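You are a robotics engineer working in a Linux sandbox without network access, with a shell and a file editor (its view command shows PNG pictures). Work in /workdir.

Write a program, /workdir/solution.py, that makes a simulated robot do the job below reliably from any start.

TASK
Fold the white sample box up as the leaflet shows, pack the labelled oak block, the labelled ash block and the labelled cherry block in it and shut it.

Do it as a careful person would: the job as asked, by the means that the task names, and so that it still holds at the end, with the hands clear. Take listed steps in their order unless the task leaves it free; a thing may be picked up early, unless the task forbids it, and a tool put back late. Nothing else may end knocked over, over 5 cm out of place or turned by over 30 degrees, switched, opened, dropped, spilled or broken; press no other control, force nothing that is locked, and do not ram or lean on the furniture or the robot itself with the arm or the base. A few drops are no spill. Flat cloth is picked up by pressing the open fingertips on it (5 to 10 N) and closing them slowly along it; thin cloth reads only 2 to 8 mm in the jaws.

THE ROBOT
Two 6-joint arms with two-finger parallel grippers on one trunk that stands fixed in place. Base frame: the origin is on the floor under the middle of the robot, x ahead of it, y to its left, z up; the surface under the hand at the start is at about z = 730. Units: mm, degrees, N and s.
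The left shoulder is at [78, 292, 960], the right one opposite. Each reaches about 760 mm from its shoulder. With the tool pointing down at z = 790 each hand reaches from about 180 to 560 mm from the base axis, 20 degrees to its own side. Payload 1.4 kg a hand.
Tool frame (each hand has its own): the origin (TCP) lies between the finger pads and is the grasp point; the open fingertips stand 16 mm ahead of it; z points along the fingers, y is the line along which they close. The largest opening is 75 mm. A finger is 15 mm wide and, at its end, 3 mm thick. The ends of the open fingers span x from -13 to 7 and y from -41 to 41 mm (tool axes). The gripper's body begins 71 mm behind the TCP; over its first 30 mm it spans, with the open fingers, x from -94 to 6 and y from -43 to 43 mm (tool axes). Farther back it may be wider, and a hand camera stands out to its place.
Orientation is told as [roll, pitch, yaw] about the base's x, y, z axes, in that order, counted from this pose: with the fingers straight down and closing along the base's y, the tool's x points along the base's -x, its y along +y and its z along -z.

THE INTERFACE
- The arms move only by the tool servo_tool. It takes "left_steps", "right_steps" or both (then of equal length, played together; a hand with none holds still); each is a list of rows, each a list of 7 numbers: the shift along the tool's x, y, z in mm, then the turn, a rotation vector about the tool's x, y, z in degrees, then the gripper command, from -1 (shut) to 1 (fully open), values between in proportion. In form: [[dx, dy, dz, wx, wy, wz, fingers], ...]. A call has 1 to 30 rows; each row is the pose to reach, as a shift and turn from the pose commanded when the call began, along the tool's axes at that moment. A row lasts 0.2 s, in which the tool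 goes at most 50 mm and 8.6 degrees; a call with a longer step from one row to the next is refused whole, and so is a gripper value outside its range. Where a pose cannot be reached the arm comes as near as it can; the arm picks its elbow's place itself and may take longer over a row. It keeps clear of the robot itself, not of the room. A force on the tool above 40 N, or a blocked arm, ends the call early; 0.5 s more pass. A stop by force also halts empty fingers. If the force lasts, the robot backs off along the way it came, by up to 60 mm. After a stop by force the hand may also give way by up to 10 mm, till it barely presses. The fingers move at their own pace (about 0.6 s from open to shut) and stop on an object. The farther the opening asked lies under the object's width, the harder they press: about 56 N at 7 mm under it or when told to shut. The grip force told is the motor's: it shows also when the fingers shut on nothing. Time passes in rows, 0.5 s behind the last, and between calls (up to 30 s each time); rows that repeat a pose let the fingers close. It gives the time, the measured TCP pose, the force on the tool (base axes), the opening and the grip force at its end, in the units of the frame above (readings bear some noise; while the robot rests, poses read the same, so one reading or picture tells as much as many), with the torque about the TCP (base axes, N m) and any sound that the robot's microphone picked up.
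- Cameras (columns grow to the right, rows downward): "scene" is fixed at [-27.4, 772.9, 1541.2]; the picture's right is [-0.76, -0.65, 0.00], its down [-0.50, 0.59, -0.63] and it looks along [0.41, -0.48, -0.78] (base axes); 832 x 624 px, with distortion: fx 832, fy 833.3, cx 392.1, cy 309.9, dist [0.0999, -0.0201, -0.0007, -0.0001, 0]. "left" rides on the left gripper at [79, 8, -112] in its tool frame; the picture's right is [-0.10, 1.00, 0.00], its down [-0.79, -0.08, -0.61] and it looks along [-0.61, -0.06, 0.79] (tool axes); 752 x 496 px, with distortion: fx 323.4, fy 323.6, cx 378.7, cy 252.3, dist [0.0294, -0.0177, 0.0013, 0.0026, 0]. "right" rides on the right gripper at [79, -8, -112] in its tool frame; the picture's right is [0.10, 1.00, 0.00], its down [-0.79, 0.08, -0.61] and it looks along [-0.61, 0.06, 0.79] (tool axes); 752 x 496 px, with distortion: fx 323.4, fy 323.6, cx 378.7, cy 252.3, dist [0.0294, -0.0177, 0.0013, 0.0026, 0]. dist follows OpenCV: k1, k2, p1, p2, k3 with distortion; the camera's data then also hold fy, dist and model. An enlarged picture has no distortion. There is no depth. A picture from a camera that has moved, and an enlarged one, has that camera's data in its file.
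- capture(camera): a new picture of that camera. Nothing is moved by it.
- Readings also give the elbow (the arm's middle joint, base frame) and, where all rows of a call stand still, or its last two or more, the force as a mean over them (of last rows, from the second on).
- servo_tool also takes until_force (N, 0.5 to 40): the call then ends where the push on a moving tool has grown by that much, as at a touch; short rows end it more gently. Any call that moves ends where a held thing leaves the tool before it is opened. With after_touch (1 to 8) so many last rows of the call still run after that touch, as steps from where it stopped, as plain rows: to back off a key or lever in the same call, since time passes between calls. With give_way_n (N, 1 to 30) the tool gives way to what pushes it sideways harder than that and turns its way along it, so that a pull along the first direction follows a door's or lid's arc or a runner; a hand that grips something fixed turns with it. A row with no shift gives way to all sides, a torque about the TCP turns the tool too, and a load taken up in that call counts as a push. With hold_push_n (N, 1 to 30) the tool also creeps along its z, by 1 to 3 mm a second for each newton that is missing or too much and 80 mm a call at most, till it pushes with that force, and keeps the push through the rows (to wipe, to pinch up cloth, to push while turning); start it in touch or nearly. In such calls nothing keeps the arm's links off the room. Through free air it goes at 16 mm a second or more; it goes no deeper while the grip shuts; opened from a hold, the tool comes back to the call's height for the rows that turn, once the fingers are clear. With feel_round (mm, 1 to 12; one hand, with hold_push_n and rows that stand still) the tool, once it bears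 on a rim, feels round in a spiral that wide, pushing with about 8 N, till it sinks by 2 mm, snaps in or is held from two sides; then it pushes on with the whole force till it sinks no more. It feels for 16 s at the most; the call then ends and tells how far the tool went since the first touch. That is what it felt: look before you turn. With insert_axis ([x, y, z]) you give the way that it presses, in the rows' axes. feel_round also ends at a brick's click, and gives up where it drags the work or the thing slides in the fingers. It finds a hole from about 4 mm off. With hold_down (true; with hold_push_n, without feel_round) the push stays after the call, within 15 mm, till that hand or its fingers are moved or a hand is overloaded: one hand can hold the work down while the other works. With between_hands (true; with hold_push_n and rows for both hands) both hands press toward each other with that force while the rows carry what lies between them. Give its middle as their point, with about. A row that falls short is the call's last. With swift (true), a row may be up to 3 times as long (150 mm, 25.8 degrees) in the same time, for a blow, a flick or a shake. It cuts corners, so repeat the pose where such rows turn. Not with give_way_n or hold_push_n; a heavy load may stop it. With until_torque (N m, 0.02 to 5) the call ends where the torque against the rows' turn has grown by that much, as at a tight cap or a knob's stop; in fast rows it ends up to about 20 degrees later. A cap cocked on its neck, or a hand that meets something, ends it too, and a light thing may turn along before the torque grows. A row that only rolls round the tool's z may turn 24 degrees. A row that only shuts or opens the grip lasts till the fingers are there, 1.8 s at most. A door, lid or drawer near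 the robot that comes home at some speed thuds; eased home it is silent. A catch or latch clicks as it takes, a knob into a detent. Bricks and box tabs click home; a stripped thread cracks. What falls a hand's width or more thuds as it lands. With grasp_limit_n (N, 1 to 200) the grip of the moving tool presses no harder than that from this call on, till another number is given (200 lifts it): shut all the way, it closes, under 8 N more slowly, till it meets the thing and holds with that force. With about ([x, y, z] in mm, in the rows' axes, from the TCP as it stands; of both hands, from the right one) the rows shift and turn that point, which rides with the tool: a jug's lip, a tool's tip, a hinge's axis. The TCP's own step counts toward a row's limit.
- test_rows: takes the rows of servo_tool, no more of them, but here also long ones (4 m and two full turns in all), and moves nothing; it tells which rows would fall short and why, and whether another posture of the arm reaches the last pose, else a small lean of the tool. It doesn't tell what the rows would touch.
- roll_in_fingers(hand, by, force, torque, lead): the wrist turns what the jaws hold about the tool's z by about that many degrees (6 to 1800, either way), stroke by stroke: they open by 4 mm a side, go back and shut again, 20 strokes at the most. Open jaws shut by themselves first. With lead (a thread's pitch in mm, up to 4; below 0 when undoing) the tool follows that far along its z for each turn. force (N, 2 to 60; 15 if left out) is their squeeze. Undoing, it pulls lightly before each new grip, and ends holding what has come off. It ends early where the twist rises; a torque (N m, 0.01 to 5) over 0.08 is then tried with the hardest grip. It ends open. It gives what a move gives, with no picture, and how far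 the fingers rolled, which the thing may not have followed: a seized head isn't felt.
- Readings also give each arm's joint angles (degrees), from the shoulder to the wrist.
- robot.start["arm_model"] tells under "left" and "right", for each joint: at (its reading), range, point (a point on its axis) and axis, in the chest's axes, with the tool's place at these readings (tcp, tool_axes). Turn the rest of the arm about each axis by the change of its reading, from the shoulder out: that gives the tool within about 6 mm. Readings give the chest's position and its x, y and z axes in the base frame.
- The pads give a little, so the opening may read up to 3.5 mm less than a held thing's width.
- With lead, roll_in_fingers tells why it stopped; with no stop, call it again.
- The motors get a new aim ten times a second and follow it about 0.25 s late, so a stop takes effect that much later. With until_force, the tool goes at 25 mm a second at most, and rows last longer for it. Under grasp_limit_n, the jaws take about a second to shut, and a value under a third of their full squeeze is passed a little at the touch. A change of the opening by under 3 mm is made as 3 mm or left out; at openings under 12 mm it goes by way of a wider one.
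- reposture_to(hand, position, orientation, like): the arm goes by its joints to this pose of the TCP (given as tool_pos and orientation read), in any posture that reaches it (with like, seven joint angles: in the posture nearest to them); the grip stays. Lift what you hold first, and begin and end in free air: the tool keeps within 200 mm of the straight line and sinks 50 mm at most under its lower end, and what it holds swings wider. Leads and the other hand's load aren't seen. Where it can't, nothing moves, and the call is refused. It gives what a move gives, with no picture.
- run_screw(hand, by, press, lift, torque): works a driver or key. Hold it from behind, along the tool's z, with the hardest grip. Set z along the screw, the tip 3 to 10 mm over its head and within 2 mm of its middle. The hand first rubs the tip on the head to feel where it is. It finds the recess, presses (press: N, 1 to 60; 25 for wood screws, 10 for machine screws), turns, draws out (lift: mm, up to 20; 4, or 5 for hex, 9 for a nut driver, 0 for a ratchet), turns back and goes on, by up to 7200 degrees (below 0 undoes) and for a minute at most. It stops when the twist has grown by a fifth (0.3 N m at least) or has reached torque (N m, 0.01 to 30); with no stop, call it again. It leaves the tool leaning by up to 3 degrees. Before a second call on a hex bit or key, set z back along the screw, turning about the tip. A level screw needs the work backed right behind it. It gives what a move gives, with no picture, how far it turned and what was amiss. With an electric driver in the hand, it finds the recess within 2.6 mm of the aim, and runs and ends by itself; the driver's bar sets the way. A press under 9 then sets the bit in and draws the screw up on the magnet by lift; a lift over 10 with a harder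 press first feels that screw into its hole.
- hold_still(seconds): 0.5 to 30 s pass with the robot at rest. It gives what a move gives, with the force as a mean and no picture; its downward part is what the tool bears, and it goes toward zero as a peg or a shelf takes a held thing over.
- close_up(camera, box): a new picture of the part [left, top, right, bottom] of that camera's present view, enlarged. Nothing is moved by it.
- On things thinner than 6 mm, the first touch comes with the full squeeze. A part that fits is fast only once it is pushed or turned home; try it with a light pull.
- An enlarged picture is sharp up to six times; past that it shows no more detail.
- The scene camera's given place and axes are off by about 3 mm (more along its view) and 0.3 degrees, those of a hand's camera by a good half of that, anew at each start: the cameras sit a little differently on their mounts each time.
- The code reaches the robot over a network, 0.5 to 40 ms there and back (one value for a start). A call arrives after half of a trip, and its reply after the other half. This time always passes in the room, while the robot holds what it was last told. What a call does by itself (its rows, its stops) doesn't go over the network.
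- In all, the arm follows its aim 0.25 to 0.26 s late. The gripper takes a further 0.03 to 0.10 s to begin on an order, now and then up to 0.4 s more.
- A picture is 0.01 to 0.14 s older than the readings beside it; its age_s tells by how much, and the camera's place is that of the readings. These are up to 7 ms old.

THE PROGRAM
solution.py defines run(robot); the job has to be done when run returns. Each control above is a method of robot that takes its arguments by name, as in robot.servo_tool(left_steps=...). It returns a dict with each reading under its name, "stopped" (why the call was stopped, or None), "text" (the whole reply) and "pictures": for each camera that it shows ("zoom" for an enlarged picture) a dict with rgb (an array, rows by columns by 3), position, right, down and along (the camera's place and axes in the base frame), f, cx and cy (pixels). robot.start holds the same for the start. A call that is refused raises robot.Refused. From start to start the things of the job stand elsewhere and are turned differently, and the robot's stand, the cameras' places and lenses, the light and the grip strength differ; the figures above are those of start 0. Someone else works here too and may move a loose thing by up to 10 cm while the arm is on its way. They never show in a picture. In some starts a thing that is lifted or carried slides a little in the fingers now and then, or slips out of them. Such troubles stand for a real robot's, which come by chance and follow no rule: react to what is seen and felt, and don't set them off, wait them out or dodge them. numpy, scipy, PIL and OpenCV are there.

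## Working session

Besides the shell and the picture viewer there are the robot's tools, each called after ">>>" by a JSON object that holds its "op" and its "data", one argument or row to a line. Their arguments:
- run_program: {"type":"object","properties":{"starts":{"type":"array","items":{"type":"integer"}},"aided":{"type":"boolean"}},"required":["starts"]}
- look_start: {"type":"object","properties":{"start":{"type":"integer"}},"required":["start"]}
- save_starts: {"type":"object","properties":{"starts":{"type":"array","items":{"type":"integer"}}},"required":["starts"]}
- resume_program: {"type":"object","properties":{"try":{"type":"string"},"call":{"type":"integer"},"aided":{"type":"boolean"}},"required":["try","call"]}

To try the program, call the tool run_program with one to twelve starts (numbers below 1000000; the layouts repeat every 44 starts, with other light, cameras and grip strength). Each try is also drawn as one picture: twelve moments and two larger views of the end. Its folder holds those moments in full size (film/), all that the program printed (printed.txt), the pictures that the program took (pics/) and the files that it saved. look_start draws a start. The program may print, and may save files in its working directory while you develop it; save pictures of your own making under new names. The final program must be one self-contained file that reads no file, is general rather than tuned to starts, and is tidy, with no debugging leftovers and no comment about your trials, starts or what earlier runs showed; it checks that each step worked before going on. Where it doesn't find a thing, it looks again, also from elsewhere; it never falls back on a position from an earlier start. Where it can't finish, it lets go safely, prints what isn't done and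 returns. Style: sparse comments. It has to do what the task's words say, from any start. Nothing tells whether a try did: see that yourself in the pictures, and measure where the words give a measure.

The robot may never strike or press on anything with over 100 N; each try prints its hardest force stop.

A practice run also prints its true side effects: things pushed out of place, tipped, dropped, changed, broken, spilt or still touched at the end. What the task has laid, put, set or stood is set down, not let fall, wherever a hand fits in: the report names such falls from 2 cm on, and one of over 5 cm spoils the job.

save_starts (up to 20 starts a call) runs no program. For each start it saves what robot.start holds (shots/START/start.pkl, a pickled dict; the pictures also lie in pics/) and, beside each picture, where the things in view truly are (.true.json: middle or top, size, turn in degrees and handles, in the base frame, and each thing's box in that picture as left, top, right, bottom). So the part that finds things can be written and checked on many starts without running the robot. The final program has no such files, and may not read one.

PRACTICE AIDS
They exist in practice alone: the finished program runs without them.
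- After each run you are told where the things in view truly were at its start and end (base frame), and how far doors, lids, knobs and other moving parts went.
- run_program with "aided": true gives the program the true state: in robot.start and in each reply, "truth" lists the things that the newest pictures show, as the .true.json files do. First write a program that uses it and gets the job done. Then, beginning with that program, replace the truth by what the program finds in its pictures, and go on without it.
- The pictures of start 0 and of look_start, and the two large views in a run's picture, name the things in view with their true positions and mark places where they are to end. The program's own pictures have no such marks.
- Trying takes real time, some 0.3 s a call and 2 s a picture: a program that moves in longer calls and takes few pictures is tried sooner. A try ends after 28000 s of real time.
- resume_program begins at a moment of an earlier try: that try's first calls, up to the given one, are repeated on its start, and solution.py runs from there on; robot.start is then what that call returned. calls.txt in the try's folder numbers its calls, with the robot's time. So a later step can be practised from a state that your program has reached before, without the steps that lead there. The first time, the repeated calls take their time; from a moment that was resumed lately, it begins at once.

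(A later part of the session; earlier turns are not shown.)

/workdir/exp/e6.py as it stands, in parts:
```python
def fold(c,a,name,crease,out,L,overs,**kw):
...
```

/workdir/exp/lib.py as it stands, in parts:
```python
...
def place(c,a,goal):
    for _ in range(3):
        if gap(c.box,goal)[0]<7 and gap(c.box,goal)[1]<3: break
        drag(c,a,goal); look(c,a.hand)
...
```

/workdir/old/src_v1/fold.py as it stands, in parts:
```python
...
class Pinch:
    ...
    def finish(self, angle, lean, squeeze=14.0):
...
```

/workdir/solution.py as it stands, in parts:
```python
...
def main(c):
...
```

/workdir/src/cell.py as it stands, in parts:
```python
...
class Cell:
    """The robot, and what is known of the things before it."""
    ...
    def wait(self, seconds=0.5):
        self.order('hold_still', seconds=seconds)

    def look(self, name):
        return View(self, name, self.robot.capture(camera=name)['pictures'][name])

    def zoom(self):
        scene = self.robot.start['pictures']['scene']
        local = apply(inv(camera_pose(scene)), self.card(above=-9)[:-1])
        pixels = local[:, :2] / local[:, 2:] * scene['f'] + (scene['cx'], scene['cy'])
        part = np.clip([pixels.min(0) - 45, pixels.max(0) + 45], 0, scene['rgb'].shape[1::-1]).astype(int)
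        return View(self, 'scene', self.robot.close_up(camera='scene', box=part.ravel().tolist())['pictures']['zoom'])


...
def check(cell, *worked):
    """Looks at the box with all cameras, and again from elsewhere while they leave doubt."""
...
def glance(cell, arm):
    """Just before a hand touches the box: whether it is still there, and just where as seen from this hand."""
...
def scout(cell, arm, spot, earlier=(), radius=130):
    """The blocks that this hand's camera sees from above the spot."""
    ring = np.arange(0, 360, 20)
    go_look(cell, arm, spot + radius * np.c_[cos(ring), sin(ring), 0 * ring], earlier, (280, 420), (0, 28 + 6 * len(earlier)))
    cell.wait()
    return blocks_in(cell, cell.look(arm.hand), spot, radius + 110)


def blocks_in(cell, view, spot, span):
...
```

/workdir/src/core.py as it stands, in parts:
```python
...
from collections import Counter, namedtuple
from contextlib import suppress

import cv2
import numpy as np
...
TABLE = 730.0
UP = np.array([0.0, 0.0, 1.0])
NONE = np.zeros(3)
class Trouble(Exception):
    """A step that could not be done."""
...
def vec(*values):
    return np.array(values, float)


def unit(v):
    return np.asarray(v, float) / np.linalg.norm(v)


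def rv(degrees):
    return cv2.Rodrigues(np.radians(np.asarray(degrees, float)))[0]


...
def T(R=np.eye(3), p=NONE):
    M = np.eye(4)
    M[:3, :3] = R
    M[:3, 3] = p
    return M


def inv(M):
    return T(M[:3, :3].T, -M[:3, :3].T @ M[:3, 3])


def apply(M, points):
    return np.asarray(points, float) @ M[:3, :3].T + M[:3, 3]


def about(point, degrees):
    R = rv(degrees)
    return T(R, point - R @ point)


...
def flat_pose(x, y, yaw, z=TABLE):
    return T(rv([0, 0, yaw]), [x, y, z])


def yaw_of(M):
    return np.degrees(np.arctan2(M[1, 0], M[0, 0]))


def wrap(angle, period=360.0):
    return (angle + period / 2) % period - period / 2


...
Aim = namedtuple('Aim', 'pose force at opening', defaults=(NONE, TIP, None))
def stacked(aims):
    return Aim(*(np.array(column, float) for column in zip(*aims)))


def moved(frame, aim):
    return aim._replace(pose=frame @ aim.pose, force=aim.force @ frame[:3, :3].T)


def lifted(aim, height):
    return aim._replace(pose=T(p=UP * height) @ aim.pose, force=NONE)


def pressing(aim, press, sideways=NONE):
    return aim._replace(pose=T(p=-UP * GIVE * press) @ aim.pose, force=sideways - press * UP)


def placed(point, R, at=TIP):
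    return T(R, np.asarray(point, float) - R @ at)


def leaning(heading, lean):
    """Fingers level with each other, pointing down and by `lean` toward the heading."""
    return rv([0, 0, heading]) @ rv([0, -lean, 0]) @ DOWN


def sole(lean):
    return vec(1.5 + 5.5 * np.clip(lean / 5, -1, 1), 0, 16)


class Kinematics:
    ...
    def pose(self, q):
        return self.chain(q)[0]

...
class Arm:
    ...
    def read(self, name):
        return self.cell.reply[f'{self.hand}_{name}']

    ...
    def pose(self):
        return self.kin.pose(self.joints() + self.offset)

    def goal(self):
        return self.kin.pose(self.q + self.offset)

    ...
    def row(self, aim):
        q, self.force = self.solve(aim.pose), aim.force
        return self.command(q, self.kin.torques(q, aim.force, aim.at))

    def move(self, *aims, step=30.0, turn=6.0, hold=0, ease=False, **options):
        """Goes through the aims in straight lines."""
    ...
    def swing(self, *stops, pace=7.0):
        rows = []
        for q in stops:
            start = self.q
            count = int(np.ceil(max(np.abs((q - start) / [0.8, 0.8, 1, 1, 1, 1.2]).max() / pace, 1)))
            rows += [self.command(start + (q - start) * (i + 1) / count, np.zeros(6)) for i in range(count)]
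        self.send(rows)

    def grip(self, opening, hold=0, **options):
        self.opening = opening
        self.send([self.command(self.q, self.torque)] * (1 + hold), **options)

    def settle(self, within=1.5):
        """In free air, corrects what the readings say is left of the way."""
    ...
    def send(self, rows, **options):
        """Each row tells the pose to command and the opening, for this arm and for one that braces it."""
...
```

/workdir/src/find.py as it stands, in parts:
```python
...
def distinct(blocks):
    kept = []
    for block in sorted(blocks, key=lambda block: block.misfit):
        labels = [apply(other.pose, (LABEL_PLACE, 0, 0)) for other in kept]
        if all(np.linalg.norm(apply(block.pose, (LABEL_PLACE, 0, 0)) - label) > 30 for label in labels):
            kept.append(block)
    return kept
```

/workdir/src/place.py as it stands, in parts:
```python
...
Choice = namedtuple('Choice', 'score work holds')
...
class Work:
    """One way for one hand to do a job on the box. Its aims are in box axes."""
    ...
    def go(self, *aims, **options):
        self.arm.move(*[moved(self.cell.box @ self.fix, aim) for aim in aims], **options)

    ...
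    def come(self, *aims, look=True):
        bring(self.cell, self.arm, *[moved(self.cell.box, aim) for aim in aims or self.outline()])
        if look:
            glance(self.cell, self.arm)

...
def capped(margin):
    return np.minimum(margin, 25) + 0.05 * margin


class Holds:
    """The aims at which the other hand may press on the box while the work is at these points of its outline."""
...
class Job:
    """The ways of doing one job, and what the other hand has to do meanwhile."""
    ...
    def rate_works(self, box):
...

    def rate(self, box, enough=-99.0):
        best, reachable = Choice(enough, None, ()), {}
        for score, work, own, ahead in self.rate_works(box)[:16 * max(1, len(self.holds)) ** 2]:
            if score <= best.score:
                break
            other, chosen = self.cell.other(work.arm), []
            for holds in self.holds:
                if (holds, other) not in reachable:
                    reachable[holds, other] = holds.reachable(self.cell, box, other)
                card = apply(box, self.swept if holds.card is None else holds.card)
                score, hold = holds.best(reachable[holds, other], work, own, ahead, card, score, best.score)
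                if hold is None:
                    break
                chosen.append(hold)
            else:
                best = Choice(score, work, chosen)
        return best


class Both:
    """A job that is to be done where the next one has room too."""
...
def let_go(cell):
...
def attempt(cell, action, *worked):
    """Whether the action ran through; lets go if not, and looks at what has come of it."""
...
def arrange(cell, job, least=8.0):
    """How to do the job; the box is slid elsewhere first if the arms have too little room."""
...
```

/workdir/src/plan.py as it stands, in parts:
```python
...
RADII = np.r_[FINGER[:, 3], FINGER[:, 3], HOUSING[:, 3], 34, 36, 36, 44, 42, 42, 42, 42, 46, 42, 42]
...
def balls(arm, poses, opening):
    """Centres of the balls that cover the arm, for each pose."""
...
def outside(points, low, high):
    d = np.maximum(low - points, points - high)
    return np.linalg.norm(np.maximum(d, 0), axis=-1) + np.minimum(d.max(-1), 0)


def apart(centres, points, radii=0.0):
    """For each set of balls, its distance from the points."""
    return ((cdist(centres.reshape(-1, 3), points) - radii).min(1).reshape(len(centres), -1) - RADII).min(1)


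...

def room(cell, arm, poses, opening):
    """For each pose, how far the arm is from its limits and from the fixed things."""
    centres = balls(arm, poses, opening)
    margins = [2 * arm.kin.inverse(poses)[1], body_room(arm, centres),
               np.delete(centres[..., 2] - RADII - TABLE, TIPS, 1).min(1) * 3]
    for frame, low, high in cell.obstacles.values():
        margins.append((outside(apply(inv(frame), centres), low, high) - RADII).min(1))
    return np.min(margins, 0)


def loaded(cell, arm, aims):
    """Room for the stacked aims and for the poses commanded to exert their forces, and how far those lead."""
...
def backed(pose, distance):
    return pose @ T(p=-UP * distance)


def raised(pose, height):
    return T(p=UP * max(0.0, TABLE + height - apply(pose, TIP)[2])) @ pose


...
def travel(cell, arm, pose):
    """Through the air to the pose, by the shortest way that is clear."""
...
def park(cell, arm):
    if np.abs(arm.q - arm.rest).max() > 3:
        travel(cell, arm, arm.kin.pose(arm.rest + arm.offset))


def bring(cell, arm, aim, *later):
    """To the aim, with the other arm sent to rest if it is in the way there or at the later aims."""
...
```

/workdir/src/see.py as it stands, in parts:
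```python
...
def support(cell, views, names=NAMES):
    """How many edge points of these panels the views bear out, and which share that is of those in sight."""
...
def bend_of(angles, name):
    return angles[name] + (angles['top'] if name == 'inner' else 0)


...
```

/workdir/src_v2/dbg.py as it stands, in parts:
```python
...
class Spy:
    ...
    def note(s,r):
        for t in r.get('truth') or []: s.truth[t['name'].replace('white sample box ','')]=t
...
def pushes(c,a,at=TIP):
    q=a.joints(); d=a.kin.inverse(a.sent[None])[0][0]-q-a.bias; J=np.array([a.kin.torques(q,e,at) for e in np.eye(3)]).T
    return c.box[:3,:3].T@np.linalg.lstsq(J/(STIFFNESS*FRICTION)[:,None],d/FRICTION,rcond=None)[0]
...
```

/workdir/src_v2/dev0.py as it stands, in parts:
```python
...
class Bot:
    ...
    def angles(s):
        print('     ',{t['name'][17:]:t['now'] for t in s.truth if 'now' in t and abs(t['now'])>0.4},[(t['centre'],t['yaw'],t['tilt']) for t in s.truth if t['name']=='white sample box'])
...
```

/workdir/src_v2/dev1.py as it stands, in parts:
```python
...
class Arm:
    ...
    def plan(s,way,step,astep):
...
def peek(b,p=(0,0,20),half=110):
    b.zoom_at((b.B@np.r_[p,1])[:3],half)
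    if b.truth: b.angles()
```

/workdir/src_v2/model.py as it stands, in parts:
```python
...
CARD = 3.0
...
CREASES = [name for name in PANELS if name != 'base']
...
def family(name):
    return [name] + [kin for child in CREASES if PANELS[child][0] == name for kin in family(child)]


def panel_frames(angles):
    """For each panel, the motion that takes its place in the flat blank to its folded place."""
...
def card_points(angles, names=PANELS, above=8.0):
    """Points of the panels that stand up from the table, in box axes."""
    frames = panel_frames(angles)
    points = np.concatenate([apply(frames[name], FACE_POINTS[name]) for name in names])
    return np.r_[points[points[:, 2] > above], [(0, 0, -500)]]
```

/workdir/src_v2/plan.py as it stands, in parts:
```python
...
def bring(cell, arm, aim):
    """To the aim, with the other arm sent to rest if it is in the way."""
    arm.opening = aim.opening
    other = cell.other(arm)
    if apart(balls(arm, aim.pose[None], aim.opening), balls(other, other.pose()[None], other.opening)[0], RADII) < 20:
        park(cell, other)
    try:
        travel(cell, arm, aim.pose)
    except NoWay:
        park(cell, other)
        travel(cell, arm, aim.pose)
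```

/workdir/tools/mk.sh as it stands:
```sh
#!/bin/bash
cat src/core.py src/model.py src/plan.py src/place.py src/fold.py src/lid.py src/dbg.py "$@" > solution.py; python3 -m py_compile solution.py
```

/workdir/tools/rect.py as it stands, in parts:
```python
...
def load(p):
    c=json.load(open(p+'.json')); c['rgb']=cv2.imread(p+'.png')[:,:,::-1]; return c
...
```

```bash
cd /workdir && cat > src/pack.py <<'E'

# ---------------------------------------------------------------- packing

PLACES = (53.0, -53.0, 0.0)


def block_grasp(flip, lean, along=0.0):
    """The tool's pose in the block's axes: jaws across it, leaning along it."""
    return placed((along, 0, -2), leaning(90 - 90 * flip, flip * lean), sole(flip * lean))


def place_of(u):
    return flat_pose(u, 2, 90, CARD + BLOCK[2] / 2)


class Put(Work):
    """Stands for setting the blocks down in the box."""

    def __init__(self, cell, arm, flip, lean):
        super().__init__(cell, arm, flip, lean)
        self.grasp = block_grasp(flip, lean)

    def outline(self):
        return [lifted(Aim(place_of(u) @ self.grasp, opening=46.0), height) for u in PLACES[:2] for height in (40, 75)]


def ferry(start, end, count=7):
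    """Level poses from above one place of a block to above another."""
    turn, heights = wrap(yaw_of(end) - yaw_of(start)), np.linspace(start[2, 3] + 55, end[2, 3] + 72, count)
    return [flat_pose(*(start[:2, 3] + (end[:2, 3] - start[:2, 3]) * share), yaw_of(start) + turn * share, max(height, TABLE + 84))
            for share, height in zip(np.linspace(0, 1, count), heights)]


def plan_ferry(cell, arm, block, goal):
    """The best way to take the block to the goal: its room, the block's poses on the way, and the grasp."""
    options, card = [], cell.card()
    for start in (block.pose, block.pose @ flat_pose(0, 0, 180, 0)):
        way = np.array([start, *ferry(start, goal), goal])
        for flip, lean, along in product((1, -1), range(-48, 49, 12), (0, -25, 25)):
            grasp = block_grasp(flip, lean, along)
            poses = way @ grasp
            margin = room(cell, arm, poses, 60.0, ignored='board').min()
            if margin > 0:
                margin = min(margin, 2 * apart(balls(arm, poses, 46.0), card).min() + 20)
            options.append((capped(margin) - abs(lean) / 5 - abs(along) / 4, way, grasp))
    return max(options, key=lambda option: option[0])


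def sight_block(cell, arm, block):
    """Where the block lies as seen from the hand that hovers over it."""
    cell.wait()
    seen = blocks_in(cell, cell.look(arm.hand), block.pose[:3, 3], 90)
    label = apply(block.pose, (LABEL_PLACE, 0, 0))
    for other in seen:
        if np.linalg.norm(apply(other.pose, (LABEL_PLACE, 0, 0)) - label) < 10:
            turn = wrap(yaw_of(other.pose) - yaw_of(block.pose), 180)
            if abs(turn) < 8:
                return T(p=apply(other.pose, (LABEL_PLACE, 0, 0)) - label) @ about(label, UP * turn)
    raise Trouble('a block has moved')


def set_down(arm, aim):
    arm.move(lifted(aim, 8), step=15, ease=True)
    arm.settle()
    arm.move(pressing(aim, 4), step=3, hold=1)
    arm.laden, loose = False, aim._replace(opening=arm.read('opening') + 8)
    arm.move(loose, hold=2)
    arm.move(lifted(loose, 75), step=12)


def holding(arm):
    return abs(arm.read('opening') - BLOCK[1]) < 5


def pack_block(cell, arm, block, way, grasp):
    pick = Aim(way[0] @ grasp, opening=66.0)
    bring(cell, arm, lifted(pick, 70), *[Aim(pose @ grasp, opening=66.0) for pose in way])
    pick = moved(sight_block(cell, arm, block), pick)
    arm.move(lifted(pick, 22), ease=True)
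    arm.settle()
    arm.move(pick, step=10, ease=True)
    arm.grip(0.0, hold=2, grasp_limit_n=40)
    note('   held', arm.read('opening'), arm.read('grasp_force'))  #D
    if not holding(arm):
        raise Trouble('the block is not in the jaws')
    pick, arm.laden = pick._replace(opening=0.0), True
    *over, put = [Aim(pose @ grasp, opening=0.0) for pose in way[1:]]
    try:
        arm.move(lifted(pick, 20), *over, ease=True)
        arm.settle()
        peek(cell, arm.hand)  #D
        if not holding(arm):
            raise Trouble('the block has slipped out')
        set_down(arm, put)
    except Trouble:
        if arm.laden and holding(arm):
            arm.move(Aim(raised(arm.pose(), 85)), over[0])
            set_down(arm, pick)
        raise


def drag_block(cell, arm, block, others):
    """Draws a block that lies too far to be grasped nearer, under two fingertips."""
    board, here = cell.obstacles['board'][0], block.pose[:3, 3]
    shoulder, ways = arm.kin.points[0] * (1, 1, 0) + here * UP, []
    for way in (70 * board[:3, 1], -70 * board[:3, 1], 45 * unit(shoulder - here)):
        free = all(np.abs(apply(inv(other.pose), here + way))[1] > 50 for other in others)
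        ways.append((np.linalg.norm(here + way - shoulder) + 100 * (not free), way))
    way, options = min(ways, key=lambda option: option[0])[1], []
    for heading, lean, opening in product(range(-180, 180, 10), range(0, 66, 8), (50.0, 16.0)):
        aim = Aim(placed(here + UP * BLOCK[2] / 2, leaning(heading, lean), sole(lean)), NONE, sole(lean), opening)
        if abs(aim.pose[:3, 1] @ block.pose[:3, 1]) * opening < 24:
            poses = np.array([T(p=shift) @ aim.pose for shift in (35 * UP, NONE, way, way + 35 * UP)])
            options.append((capped(room(cell, arm, poses, opening, ignored='board').min()) - lean / 6 + opening / 10, aim))
    aim = max(options, key=lambda option: option[0])[1]
    bring(cell, arm, lifted(aim, 35))
    aim = moved(sight_block(cell, arm, block), aim)
    arm.move(lifted(aim, 8), step=15, ease=True)
    arm.settle()
    end = moved(T(p=way), aim)
    arm.move(pressing(aim, 2), pressing(aim, 5), step=3)
    arm.move(pressing(end, 5, 2.5 * unit(way)), step=10, hold=1)
    arm.move(pressing(end, 2), lifted(end, 35), step=10)


def take_stock(cell):
    """The blocks in the box and those elsewhere; looks farther afield till all are found."""
    box, board = cell.box[:3, 3], cell.obstacles['board'][0][:3, 3]
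    left, right = cell.arms.values()
    blocks, earlier = [], []
    for arm, spot, radius in [(right, box, 90), (right, board, 130), (left, box, 90), (right, (box + board) / 2, 130),
                              (right, board, 200), (right, box, 90), (left, apply(cell.box, (0, 150, 0)), 200)]:
        if spot is box:
            if apart(box[None, None] + np.zeros((len(RADII), 1)) + UP * 150, balls(cell.other(arm), cell.other(arm).goal()[None], 75.0)[0]) < 90:
                park(cell, cell.other(arm))
        blocks = distinct(blocks + scout(cell, arm, spot + 20 * UP, earlier[2:], radius))
        earlier.append(arm.q)
        if len(blocks) >= len(BLOCKS):
            break
    inside = [np.abs(apply(inv(cell.box), block.pose[:3, 3])[:2]).max() < 75 for block in blocks]
    return [b for b, x in zip(blocks, inside) if x], [b for b, x in zip(blocks, inside) if not x]


def free_place(cell, packed):
    """Where across the box the next block goes: in the middle of the widest gap, or at its outer end."""
    spans = sorted((u.min(), u.max()) for block in packed
                   for u in [apply(inv(cell.box) @ block.pose, [(x, y, 0) for x in (-55, 55) for y in (-21, 21)])[:, 0]])
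    ends = [-85.0, *np.ravel(spans), 85.0]
    low, high = max(zip(ends[::2], ends[1::2]), key=lambda pair: pair[1] - pair[0])
    return PLACES[0] if high == 85 and low < 24 else PLACES[1] if low == -85 and high > -24 else (low + high) / 2, high - low


def pack(cell):
    arm = cell.arms['right']
    packing = Job(cell, [Put(cell, arm, flip, lean) for flip in (1, -1) for lean in (12, 24)])
    cell.failures.clear()
    arrange(cell, Both(packing, Shutting(cell)), 4.0)
    for _ in range(12):
        checkpoint(cell)  #D
        packed, loose = take_stock(cell)
        if len(packed) >= len(BLOCKS):
            return
        if not loose:
            continue
        u, width = free_place(cell, packed)
        if width < BLOCK[1] + 8:
            block = max(packed, key=lambda block: abs(wrap(yaw_of(inv(cell.box) @ block.pose) - 90, 180))
                        + np.abs(apply(inv(cell.box), block.pose[:3, 3])[0] - PLACES).min())
            loose, (u, width) = [block], free_place(cell, [other for other in packed if other is not block])
        loose.sort(key=lambda block: list(BLOCKS).index(block.name))
        plans = [(block, *plan_ferry(cell, arm, block, cell.box @ place_of(u))) for block in loose]
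        block, score, way, grasp = max(plans, key=lambda plan: min(plan[1], 2))
        note('pack', len(packed), len(loose), block.name, round(score), 'u %.0f' % u, grasp[:3, 2], grasp[:3, 3])  #D
        if score > -6:
            attempt(cell, lambda: pack_block(cell, arm, block, way, grasp))
        else:
            attempt(cell, lambda: drag_block(cell, arm, block, [other for other in loose if other is not block]))
    raise Trouble('%d of the blocks are in the box' % len(packed))
E
cat > src/lid.py <<'E'

# ---------------------------------------------------------------- the lid

def lid_angles(slope):
    back = min(90.0, max(0.6 * slope, slope - 13))
    return {'back': back, 'lid': slope - back}


def lid_frame(slope):
    """From axes on the lid's outer face (u, away from its hinge, inward) to box axes."""
    return panel_frames(lid_angles(slope))['lid'] @ T(p=(0, 134.7, 0))


def lid_slope(cell):
    return cell.angles['back'] + cell.angles['lid']


def front_holds(cell, slope, during=slice(None)):
    grasps = [Aim(placed((u, -83.2, 42), leaning(heading, lean), NONE), NONE, NONE, 28.0)
              for u in (-55, 0, 55) for heading in (0, 180) for lean in (-45, -30, -15, 0, 15, 30, 45)]
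    return Holds(grasps, 5.0, during, card_points({**cell.angles, **lid_angles(slope)}, family('back')))


class LidWork(Work):
    """While the lid goes up, the other hand grasps the front wall, or the box would tip."""

    def perform(self, hold):
        self.come(look=False)
        self.holder, self.hold = Work(self.cell, self.cell.other(self.arm)), hold
        self.holder.arm.opening = hold.opening
        travel(self.cell, self.holder.arm, self.cell.box @ lifted(hold, 45).pose)
        glance(self.cell, self.holder.arm)
        self.holder.go(lifted(hold, 25), lifted(hold, 0), step=15, ease=True)
        self.holder.arm.grip(0.0, grasp_limit_n=40)
        self.holder.go(pressing(hold, 5)._replace(opening=0.0))
        self.run()

    def free_front(self):
        self.holder.go(lifted(self.hold, 0)._replace(opening=0.0))
        self.holder.go(lifted(self.hold, 0), hold=1)
        self.holder.go(lifted(self.hold, 32), moved(T(p=vec(0, -90, 0)), lifted(self.hold, 40)))


class Lift(LidWork):
    """Takes the lid up by a wing, which turns between the pads, till it stays ajar."""

    def __init__(self, cell, arm, side, splay):
        super().__init__(cell, arm, side, splay)
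        self.side, self.splay, self.cost = side, splay, (20 - splay) / 5

    def grasped(self, slope, opening=0.0):
        lid = lid_frame(slope)
        wing = lid @ T(rv((0, self.side * self.splay, 0)), (self.side * 92.2, 95, 1.5))
        R = wing[:3, :3] @ rv((-0.75 * slope - 6, 0, 0)) @ leaning(-90, 0)
        return Aim(placed(apply(wing, (0, 0, 30)), R, NONE), NONE, NONE, opening)

    def outline(self):
        start = self.grasped(max(0, lid_slope(self.cell)), 50)
        return [start._replace(pose=backed(start.pose, 45)), start, self.grasped(45), self.grasped(90)]

    def run(self):
        start = max(0, lid_slope(self.cell))
        self.go(self.grasped(start, 50), step=12, ease=True)
        self.arm.grip(0.0, hold=1, grasp_limit_n=14)
        told(self, 'wing')  #D
        self.go(*map(self.grasped, np.linspace(start, 90, 19)[1:]), hold=12)
        told(self, 'up', 'scene')  #D
        loose = self.grasped(45, 40)
        self.go(*map(self.grasped, (78, 66, 55, 45)), loose, loose, loose._replace(pose=backed(loose.pose, 60)))
        self.free_front()


class Poke(Work):
    """Lays the straight sides of both fingers on the other wing, one at its crease, and folds it in."""
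    WIDTH = 22.0

    def __init__(self, cell, arm, side, lean):
        super().__init__(cell, arm, side, lean)
        self.side, self.lean = side, lean

    def beside(self, slope, off=0.0, squeeze=0.0):
        lid = lid_frame(slope)
        R = rv(lid[:3, 1] * self.side * -16) @ rv((self.lean * (slope / 150) ** 2, 0, 0)) @ leaning(90 - 90 * self.side, 0)
        at = vec(7, np.sign(R[:, 1] @ lid[:3, 2]) * self.WIDTH / 2, 16)
        tip = apply(lid, (self.side * (85.5 + off), 98, 29))
        return Aim(placed(tip, R, at), vec(-self.side * squeeze, 0, 0), at, self.WIDTH)

    def outline(self):
        return [self.beside(124, 45), self.beside(150, 25), self.beside(124, 0, 8), self.beside(150, 0, 8)]


class Push(LidWork):
    """The inner fingertip pushes the lid over from behind; the outer pad is there to fold a wing in."""
    WIDTH, TILT = 74.0, 22.0

    def __init__(self, cell, arm, side, lean):
        super().__init__(cell, arm, side, lean)
        self.side, self.lean, self.poke = side, lean, None

    def behind(self, slope, off=34.0, squeeze=0.0, push=1.3, gap=0.0):
        lid = lid_frame(slope)
        along, inward = lid[:3, 1], lid[:3, 2]
        lean = np.interp(slope, (40, 110), (-24, self.lean))
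        R = rv(along * self.side * np.interp(slope, (70, 120), (0, -self.TILT))) @ rv((lean, 0, 0)) @ leaning(90, 0)
        at = vec(7, -self.side * np.sign(R[0, 1]) * self.WIDTH / 2, 16)
        corner = apply(lid, (self.side * (14 + off), 163.5, 0))
        depth = np.interp(slope, (70, 120), (22, 52))
        tip = corner + depth * (R[:, 2] if slope < 90 + lean else -along) + vec(0, gap, 0)
        return Aim(placed(tip, R, at), push * inward - vec(self.side * squeeze, 0, 0), at, self.WIDTH)

    def first_slope(self):
        return float(np.clip(lid_slope(self.cell) - 10, 18, 100))

    def outline(self):
        first = self.first_slope()
        start = self.behind(first, gap=22, push=0)
        return [lifted(start, 60), start, *(self.behind(max(first, slope)) for slope in (60, 95, 124)),
                self.behind(180, 26, push=5), self.behind(124, 0, 8, 0), self.behind(150, 0, 8, 0)]

    def together(self, *steps):
        """Both hands go through (slope, this hand's distance, the other's distance, squeeze) in step."""
        self.arm.send([{**self.row(self.behind(slope, own, squeeze)), **self.poke.row(self.poke.beside(slope, other, squeeze))}
                       for slope, own, other, squeeze in steps])

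    def run(self):
        cell, poke, first = self.cell, self.poke, self.first_slope()
        self.go(self.behind(first, gap=22, push=0), step=12)
        self.go(*[self.behind(slope, push=min(1.3, slope / 40)) for slope in np.arange(124, first, -4.8)[::-1]], step=25)
        told(self, '124', 'scene')  #D
        self.free_front()
        cell.angles.update(lid_angles(124))
        poke.arm.opening = poke.WIDTH
        travel(cell, poke.arm, cell.box @ poke.outline()[0].pose)
        poke.arm.settle()
        poke.go(poke.beside(124, 30), step=8)
        self.together(*[(124, max(0, 34 - 5 * i), max(0, 30 - 4.4 * i), np.clip(1.3 * (i - 2), 0, 8)) for i in range(1, 13)])
        told(self, 'squeezed', 'scene')  #D
        self.together(*[(slope, 0, 0, 8) for slope in range(126, 155, 2)])
        told(self, '154', 'scene')  #D
        self.together(*[(154, off, off, squeeze) for off, squeeze in ((0, 6), (2, 4), (5, 2), (10, 0), (16, 0), (22, 0), (26, 0))])
        told(self, 'loose', 'scene')  #D
        poke.go(moved(T(p=vec(0, -90, 30)), poke.beside(154, 45)))
        cell.angles.update(lid_angles(181), **{'wing+': 88.0, 'wing-': 88.0})
        self.go(*[self.behind(slope, 26, 0, 4) for slope in np.linspace(156, 180, 10)], step=15)
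        self.go(self.behind(180, 26, 0, 12), hold=15)
        told(self, 'pressed', 'scene')  #D
        self.go(*[lifted(self.behind(180, 26), height) for height in (4, 20, 70)], step=5)


class Shutting:
    """One hand pushes the lid over and folds the near wing in, the other folds the far wing in."""

    def __init__(self, cell):
        left, right = cell.arms.values()
        self.cell, self.pokes = cell, [Poke(cell, right, 1, lean) for lean in (30, 45, 58, 70)]
        self.pushes = Job(cell, [Push(cell, left, -1, lean) for lean in (-36, -24, -12, 0)], family('back'), [],
                          front_holds(cell, 124, slice(5)))
        self.outlines = [stacked(poke.outline()) for poke in self.pokes]

    def rate(self, box):
        options = []
        pokes = [(poke, *loaded(self.cell, poke.arm, moved(box, outline))) for poke, outline in zip(self.pokes, self.outlines)]
        for score, push, _, ahead in self.pushes.rate_works(box):
            for poke, margin, led, _ in pokes:
                clear = min(margin.min(), *(apart(ahead[[i]], led[i], RADII)[0] for i in (-2, -1)))
                options.append((min(score, capped(clear)), push, poke))
        score, push, poke = max(options, key=lambda option: option[0])
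        push.poke = poke
        choice = Choice(score, push, ()) if score < -10 else self.pushes.rate(box, only=push)
        return choice._replace(score=min(score, choice.score))


def shut(cell):
    left, moving = cell.arms['left'], family('back')
    cell.failures.clear()
    for _ in range(6):
        if lid_slope(cell) < 20:
            lifting = Job(cell, [Lift(cell, left, side, splay) for side in (1, -1) for splay in (0, 10, 20)], moving,
                          [lid_angles(slope) for slope in (45, 90)], front_holds(cell, 90))
            perform(cell, lifting, ['back', 'lid'], 2.0)
        else:
            perform(cell, Shutting(cell), ['back', 'lid', 'wing+', 'wing-'], 2.0)
            cell.wait(8)
            check(cell, 'back', 'lid')
            if lid_slope(cell) > 176 and min(cell.angles['wing+'], cell.angles['wing-']) > 78:
                return
        cell.failures[cell.chosen] += 1
    raise Trouble('the lid stays ajar')
E
cat > src/main.py <<'E'

# ---------------------------------------------------------------- the job

STEPS = [('finding the things', survey), ('folding the sides up', fold_sides), ('folding the ears in', fold_ears),
         ('raising the front wall', raise_front), ('locking the front wall', roll_front),
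         ("folding the lid's flaps", fold_lid_flaps), ('packing the blocks', pack), ('shutting the lid', shut)]


def run(robot):
    cell, steps = Cell(robot), list(STEPS)
    cell, steps = begin(cell, steps)  #D
    try:
        while steps:
            stage(cell, steps)  #D
            steps[0][1](cell)
            steps.pop(0)
        print('The box is folded, packed and shut.')
    except (Trouble, robot.Refused) as trouble:
        print('Not done: %s (%s).' % (', '.join(name for name, _ in steps), trouble))
        let_go(cell)
    for arm in cell.arms.values():
        with suppress(Trouble):
            park(cell, arm)
    finish(cell)  #D
E
python3 - <<'E'
def sub(f,a,b):
    s=open(f).read(); assert s.count(a)==1,(f,a,s.count(a)); open(f,'w').write(s.replace(a,b))
sub('src/core.py',"from contextlib import suppress\n","from contextlib import suppress\nfrom itertools import product\n")
sub('src/core.py',"""for i in range(count)]
        self.send(rows)""","""for i in range(count)]
        self.send(rows, grasp_limit_n=200)""")
sub('src/plan.py',"def room(cell, arm, poses, opening):","def room(cell, arm, poses, opening, ignored=None):")
sub('src/plan.py',"""    for frame, low, high in cell.obstacles.values():
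        margins.append((outside(apply(inv(frame), centres), low, high) - RADII).min(1))
""","""    for name, (frame, low, high) in cell.obstacles.items():
        if name != ignored:
            margins.append((outside(apply(inv(frame), centres), low, high) - RADII).min(1))
""")
sub('src/place.py',"""    def rate(self, box, enough=-99.0):
        best, reachable = Choice(enough, None, ()), {}
        for score, work, own, ahead in self.rate_works(box)[:16 * max(1, len(self.holds)) ** 2]:
            if score <= best.score:
                break
""","""    def rate(self, box, only=None):
        best, reachable = Choice(-99.0, None, ()), {}
        for score, work, own, ahead in self.rate_works(box)[:16]:
            if score <= best.score or only not in (None, work):
                continue
""")
sub('src/pack.py',"""        if spot is box:
            if apart(box[None, None] + np.zeros((len(RADII), 1)) + UP * 150, balls(cell.other(arm), cell.other(arm).goal()[None], 75.0)[0]) < 90:
                park(cell, cell.other(arm))
""","""        other = cell.other(arm)
        if apart(balls(other, other.goal()[None], 75.0), spot + np.outer((50, 150, 250), UP)) < 110:
            park(cell, other)
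""")
E
```

```text
(no output)
```

```bash
cd /workdir && df -h /workdir /tmp | cat; du -sh runs; ls -la runs/070_start0/pics | head -8; cat > src/dbg.py <<'E'

# ---------------------------------------------------------------- dev harness
import pickle, os, time, traceback, resource
np.set_printoptions(suppress=True,linewidth=170,precision=1)
TN={'front wall':'front','wall top':'top','inner wall':'inner','back wall':'back','lid':'lid','lid flap':'tuck'}
for w,t in(('left','-'),('right','+')): TN.update({w+' side':'side'+t,w+' front ear':'front ear'+t,w+' back ear':'back ear'+t,w+' lid wing':'wing'+t})
short=lambda n:n.replace('front ear','fe').replace('back ear','be')
class Spy:
    def __init__(s,robot):
        s.r=robot; s.start=robot.start; s.Refused=robot.Refused; s.log=[]; s.n=0; s.pic=0; s.ang={}; s.said={}; s.box=None; s.blocks={}; s.t=0; s.aided='truth' in robot.start; s.ck={}; s.step=0
    def __getattr__(s,name):
        def call(**kw):
            r=getattr(s.r,name)(**kw); s.n+=1; s.t=r.get('time',s.t); s.pic+=bool(r.get('pictures'))
            if r.get('pictures'):
                for t in r.get('truth') or []:
                    n=t['name'].replace('white sample box ','')
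                    if n in TN: s.ang[TN[n]]=t['now']
                    if n=='white sample box': s.box=t
                    if 'block' in n: s.blocks[n[9:-6]]=t
            d={k:v for k,v in r.items() if k not in('pictures','text')}; d['kind']=name+' '+kw.get('camera',''); d['n']=s.n; d['pic']=s.pic
            d['arms']={h:{k:np.copy(v) for k,v in vars(a).items() if k in('offset','bias','opening','sent','q','side','torque','force')} for h,a in s.cell.arms.items()}
            d['box']=s.cell.box.copy(); d['angles']=dict(s.cell.angles); d['mount']={k:v.copy() for k,v in s.cell.mount_errors.items()}; s.log.append(d)
            if r.get('stopped') or r.get('heard'): note('  !!',(r.get('stopped') or '')[:75],r.get('heard') or '')
            return r
        return call
SPY=None; LOG=open('log.txt','w'); T0=time.time()
def note(*a): print(SPY.n if SPY else 0,*a,file=LOG,flush=True)
def changes():
    new={n:round(v) for n,v in SPY.ang.items() if abs(v-SPY.said.get(n,0))>1.6}; SPY.said.update(new); b=SPY.box
    bb=b and (*map(round,b['centre'][:2]),round(b['yaw']),b['tilt']); old=SPY.said.get(0,(0,0,0,0)); ch=bb and np.abs(np.subtract(bb,old)).max()>1
    if ch: SPY.said[0]=bb
    return ' '.join(f'{short(n)}={v}' for n,v in new.items())+(' box%s'%(bb,) if ch else '')
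def peek(c,cam='scene'):
    c.zoom() if cam=='scene' else c.robot.capture(camera=cam); note('   peek p%d'%SPY.pic,changes())
def told(w,tag,pic=False):
    if pic and SPY.aided: w.cell.zoom() if pic=='scene' else w.cell.robot.capture(camera=w.arm.hand)
    note('  ',tag,'g',w.arm.read('opening'),w.arm.read('grasp_force'),*([np.round(w.tip(),1),np.round(w.tip(-1),1)] if hasattr(w,'tip') else []),('p%d '%SPY.pic+changes()) if pic and SPY.aided else '')
def boxerr(c):
    b=SPY.box
    return np.r_[c.box[:2,3]-b['centre'][:2],yaw_of(c.box)-b['yaw']] if b else np.r_[c.box[:2,3],yaw_of(c.box)]
def report(c,views,worked,doubts):
    f,sh=support(c,views); tb=lambda n:bend_of(SPY.ang,n) if n in SPY.ang and (n!='inner' or 'top' in SPY.ang) else None
    bad=' '.join(f'{short(n)}:{bend_of(c.angles,n):.0f}/{tb(n):.0f}' for n in CREASES if n!='top' and tb(n) is not None and abs(bend_of(c.angles,n)-tb(n))>5)
    note(f'check p{SPY.pic} t{SPY.t:.0f} sup {f:.0f} {sh:.2f} err',boxerr(c),' '.join(f'{short(n)}~{bend_of(c.angles,n):.1f}+-{doubts[n]:.1f}' for n in worked),'|',changes(),'BAD '+bad if bad else '')
def glanced(c,views,last):
    D=inv(last)@c.box; note('  glance p%d'%SPY.pic,np.r_[D[:2,3],yaw_of(D)],'sup %.0f %.2f'%support(c,views[:1]))
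def calibrated(c,views,frame,score):
    note('calibrated',[v.name[0] for v in views].count('l'),[v.name[0] for v in views].count('r'),'err',boxerr(c),'leaflet',frame[:2,3],round(score),'slip',np.round(np.std([v.slip for v in views if v.arm],0),2).tolist(),'min share %.2f'%min(support(c,[v])[1] for v in views))
    for h,a in c.arms.items(): note('  ',h,a.offset,c.mount_errors[h])
def spotted(c,view,blocks):
    def e(b):
        t=min(SPY.blocks.items(),key=lambda t:np.linalg.norm(b.pose[:2,3]-t[1]['centre'][:2]),default=None)
        return (t[0],b.pose[:3,3]-t[1]['centre'],round(wrap(yaw_of(b.pose)-t[1]['yaw']))) if t else (b.pose[:3,3],round(yaw_of(b.pose)))
    note('  blocks p%d'%SPY.pic,*[x for b in blocks for x in (b.name,*e(b),'m%.0f'%b.misfit,';')])
def tell(c,ch):
    w=ch.work; note('DO',type(w).__name__,getattr(w,'name',''),w.arm.hand,[float(x) for x in w.key[2:]],'score',round(ch.score),*[x for h in ch.holds for x in ('hold',apply(h.pose,h.at)[:2],h.pose[:3,2],h.force[2].round())],'at',np.r_[c.box[:2,3],yaw_of(c.box)].round())
def checkpoint(c):
    SPY.ck[SPY.n]=pickle.dumps(dict(cell={k:v for k,v in vars(c).items() if k not in('robot','arms','failures','chosen')},arms={h:{k:v for k,v in vars(a).items() if k not in('cell','kin','brace')} for h,a in c.arms.items()},step=SPY.step,pic=SPY.pic))
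    note('-- ck')
def stage(c,steps):
    SPY.step=len(steps); note('==',steps[0][0],'t%.0f'%SPY.t,'cpu%.0f wall%.0f'%(time.process_time(),time.time()-T0)); checkpoint(c)
def begin(robot,steps):
    global SPY
    SPY=Spy(robot)
    if RESUME:
        old=pickle.load(open(f'/workdir/runs/{RESUME[0]}/ck.pkl','rb')); SPY.start=old['start']; SPY.n=RESUME[1]; SPY.ck={k:v for k,v in old['ck'].items() if k<=SPY.n}; st=pickle.loads(old['ck'][SPY.n])
    c=SPY.cell=Cell(SPY)
    if RESUME:
        vars(c).update(st['cell']); steps=steps[-st['step']:]
        for h,a in c.arms.items(): vars(a).update(st['arms'][h])
    if STOP: steps=steps[:len(steps)-(len(STEPS)-STOP)]
    return c,steps
def finish(c):
    peek(c); note('END t%.0f cpu%.0f wall%.0f mem%d'%(SPY.t,time.process_time(),time.time()-T0,resource.getrusage(0).ru_maxrss/1000))
_run=run
def run(robot):
    try: _run(robot)
    except Exception: note(traceback.format_exc()); print(traceback.format_exc()[-600:])
    finally:
        pickle.dump(SPY.log,open('log.pkl','wb')); pickle.dump(dict(start=SPY.start,ck=SPY.ck),open('ck.pkl','wb'))
RESUME=None; STOP=0
E
sed -i 's/    cell, steps = begin(cell, steps)  #D/    cell, steps = begin(robot, steps)  #D/; s/    cell, steps = Cell(robot), list(STEPS)/    cell, steps = Cell(robot), list(STEPS)  #F/' src/main.py
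python3 - <<'E'
s=open('/workdir/src/main.py').read()
s=s.replace("cell, steps = begin(robot, steps)  #D","cell, steps = begin(robot, list(STEPS))  #D"); open('/workdir/src/main.py','w').write(s)
E
cat > tools/mk.sh <<'E'
#!/bin/bash
# mk.sh ['python lines appended']  : dev build;   mk.sh final : final build (lines ending #D dropped, #F kept)
cd /workdir; F="src/core.py src/model.py src/plan.py src/see.py src/find.py src/cell.py src/place.py src/fold.py src/pack.py src/lid.py src/main.py"
if [ "$1" = final ]; then cat $F | grep -v '#D$' | sed 's/  #F$//' > solution.py
else (cat $F | grep -v '#F$'; cat src/dbg.py; echo "$1") > solution.py; fi
python3 -m py_compile solution.py
E
tools/mk.sh 'STOP=1' && python3 -m pyflakes solution.py 2>&1 | head
```

```text
Filesystem      Size  Used Avail Use% Mounted on
/dev/vda        252G  2.6G   79G   4% /
/dev/vda        252G  2.6G   79G   4% /
877M	runs
total 7796
drwxr-xr-x 2 agent agent   4096 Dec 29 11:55 .
drwxr-xr-x 4 agent agent   4096 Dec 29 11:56 ..
-rw-r--r-- 1 agent agent    277 Jan  1  1970 833_scene.json
-rw-r--r-- 1 agent agent 733905 Jan  1  1970 833_scene.png
-rw-r--r-- 1 agent agent    198 Jan  1  1970 843_zoom.json
-rw-r--r-- 1 agent agent 714308 Jan  1  1970 843_zoom.png
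-rw-r--r-- 1 agent agent    198 Jan  1  1970 847_zoom.json
python3.13: No module named pyflakes
```

```bash
cd /workdir && (nohup bash -c 'for i in $(seq 60); do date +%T; ps -eo pid,pcpu,rss,cmd --sort=-pcpu | head -6 | cut -c1-150; sleep 10; done' > /tmp/mon.txt 2>&1 &)
```

```text
(no output)
```

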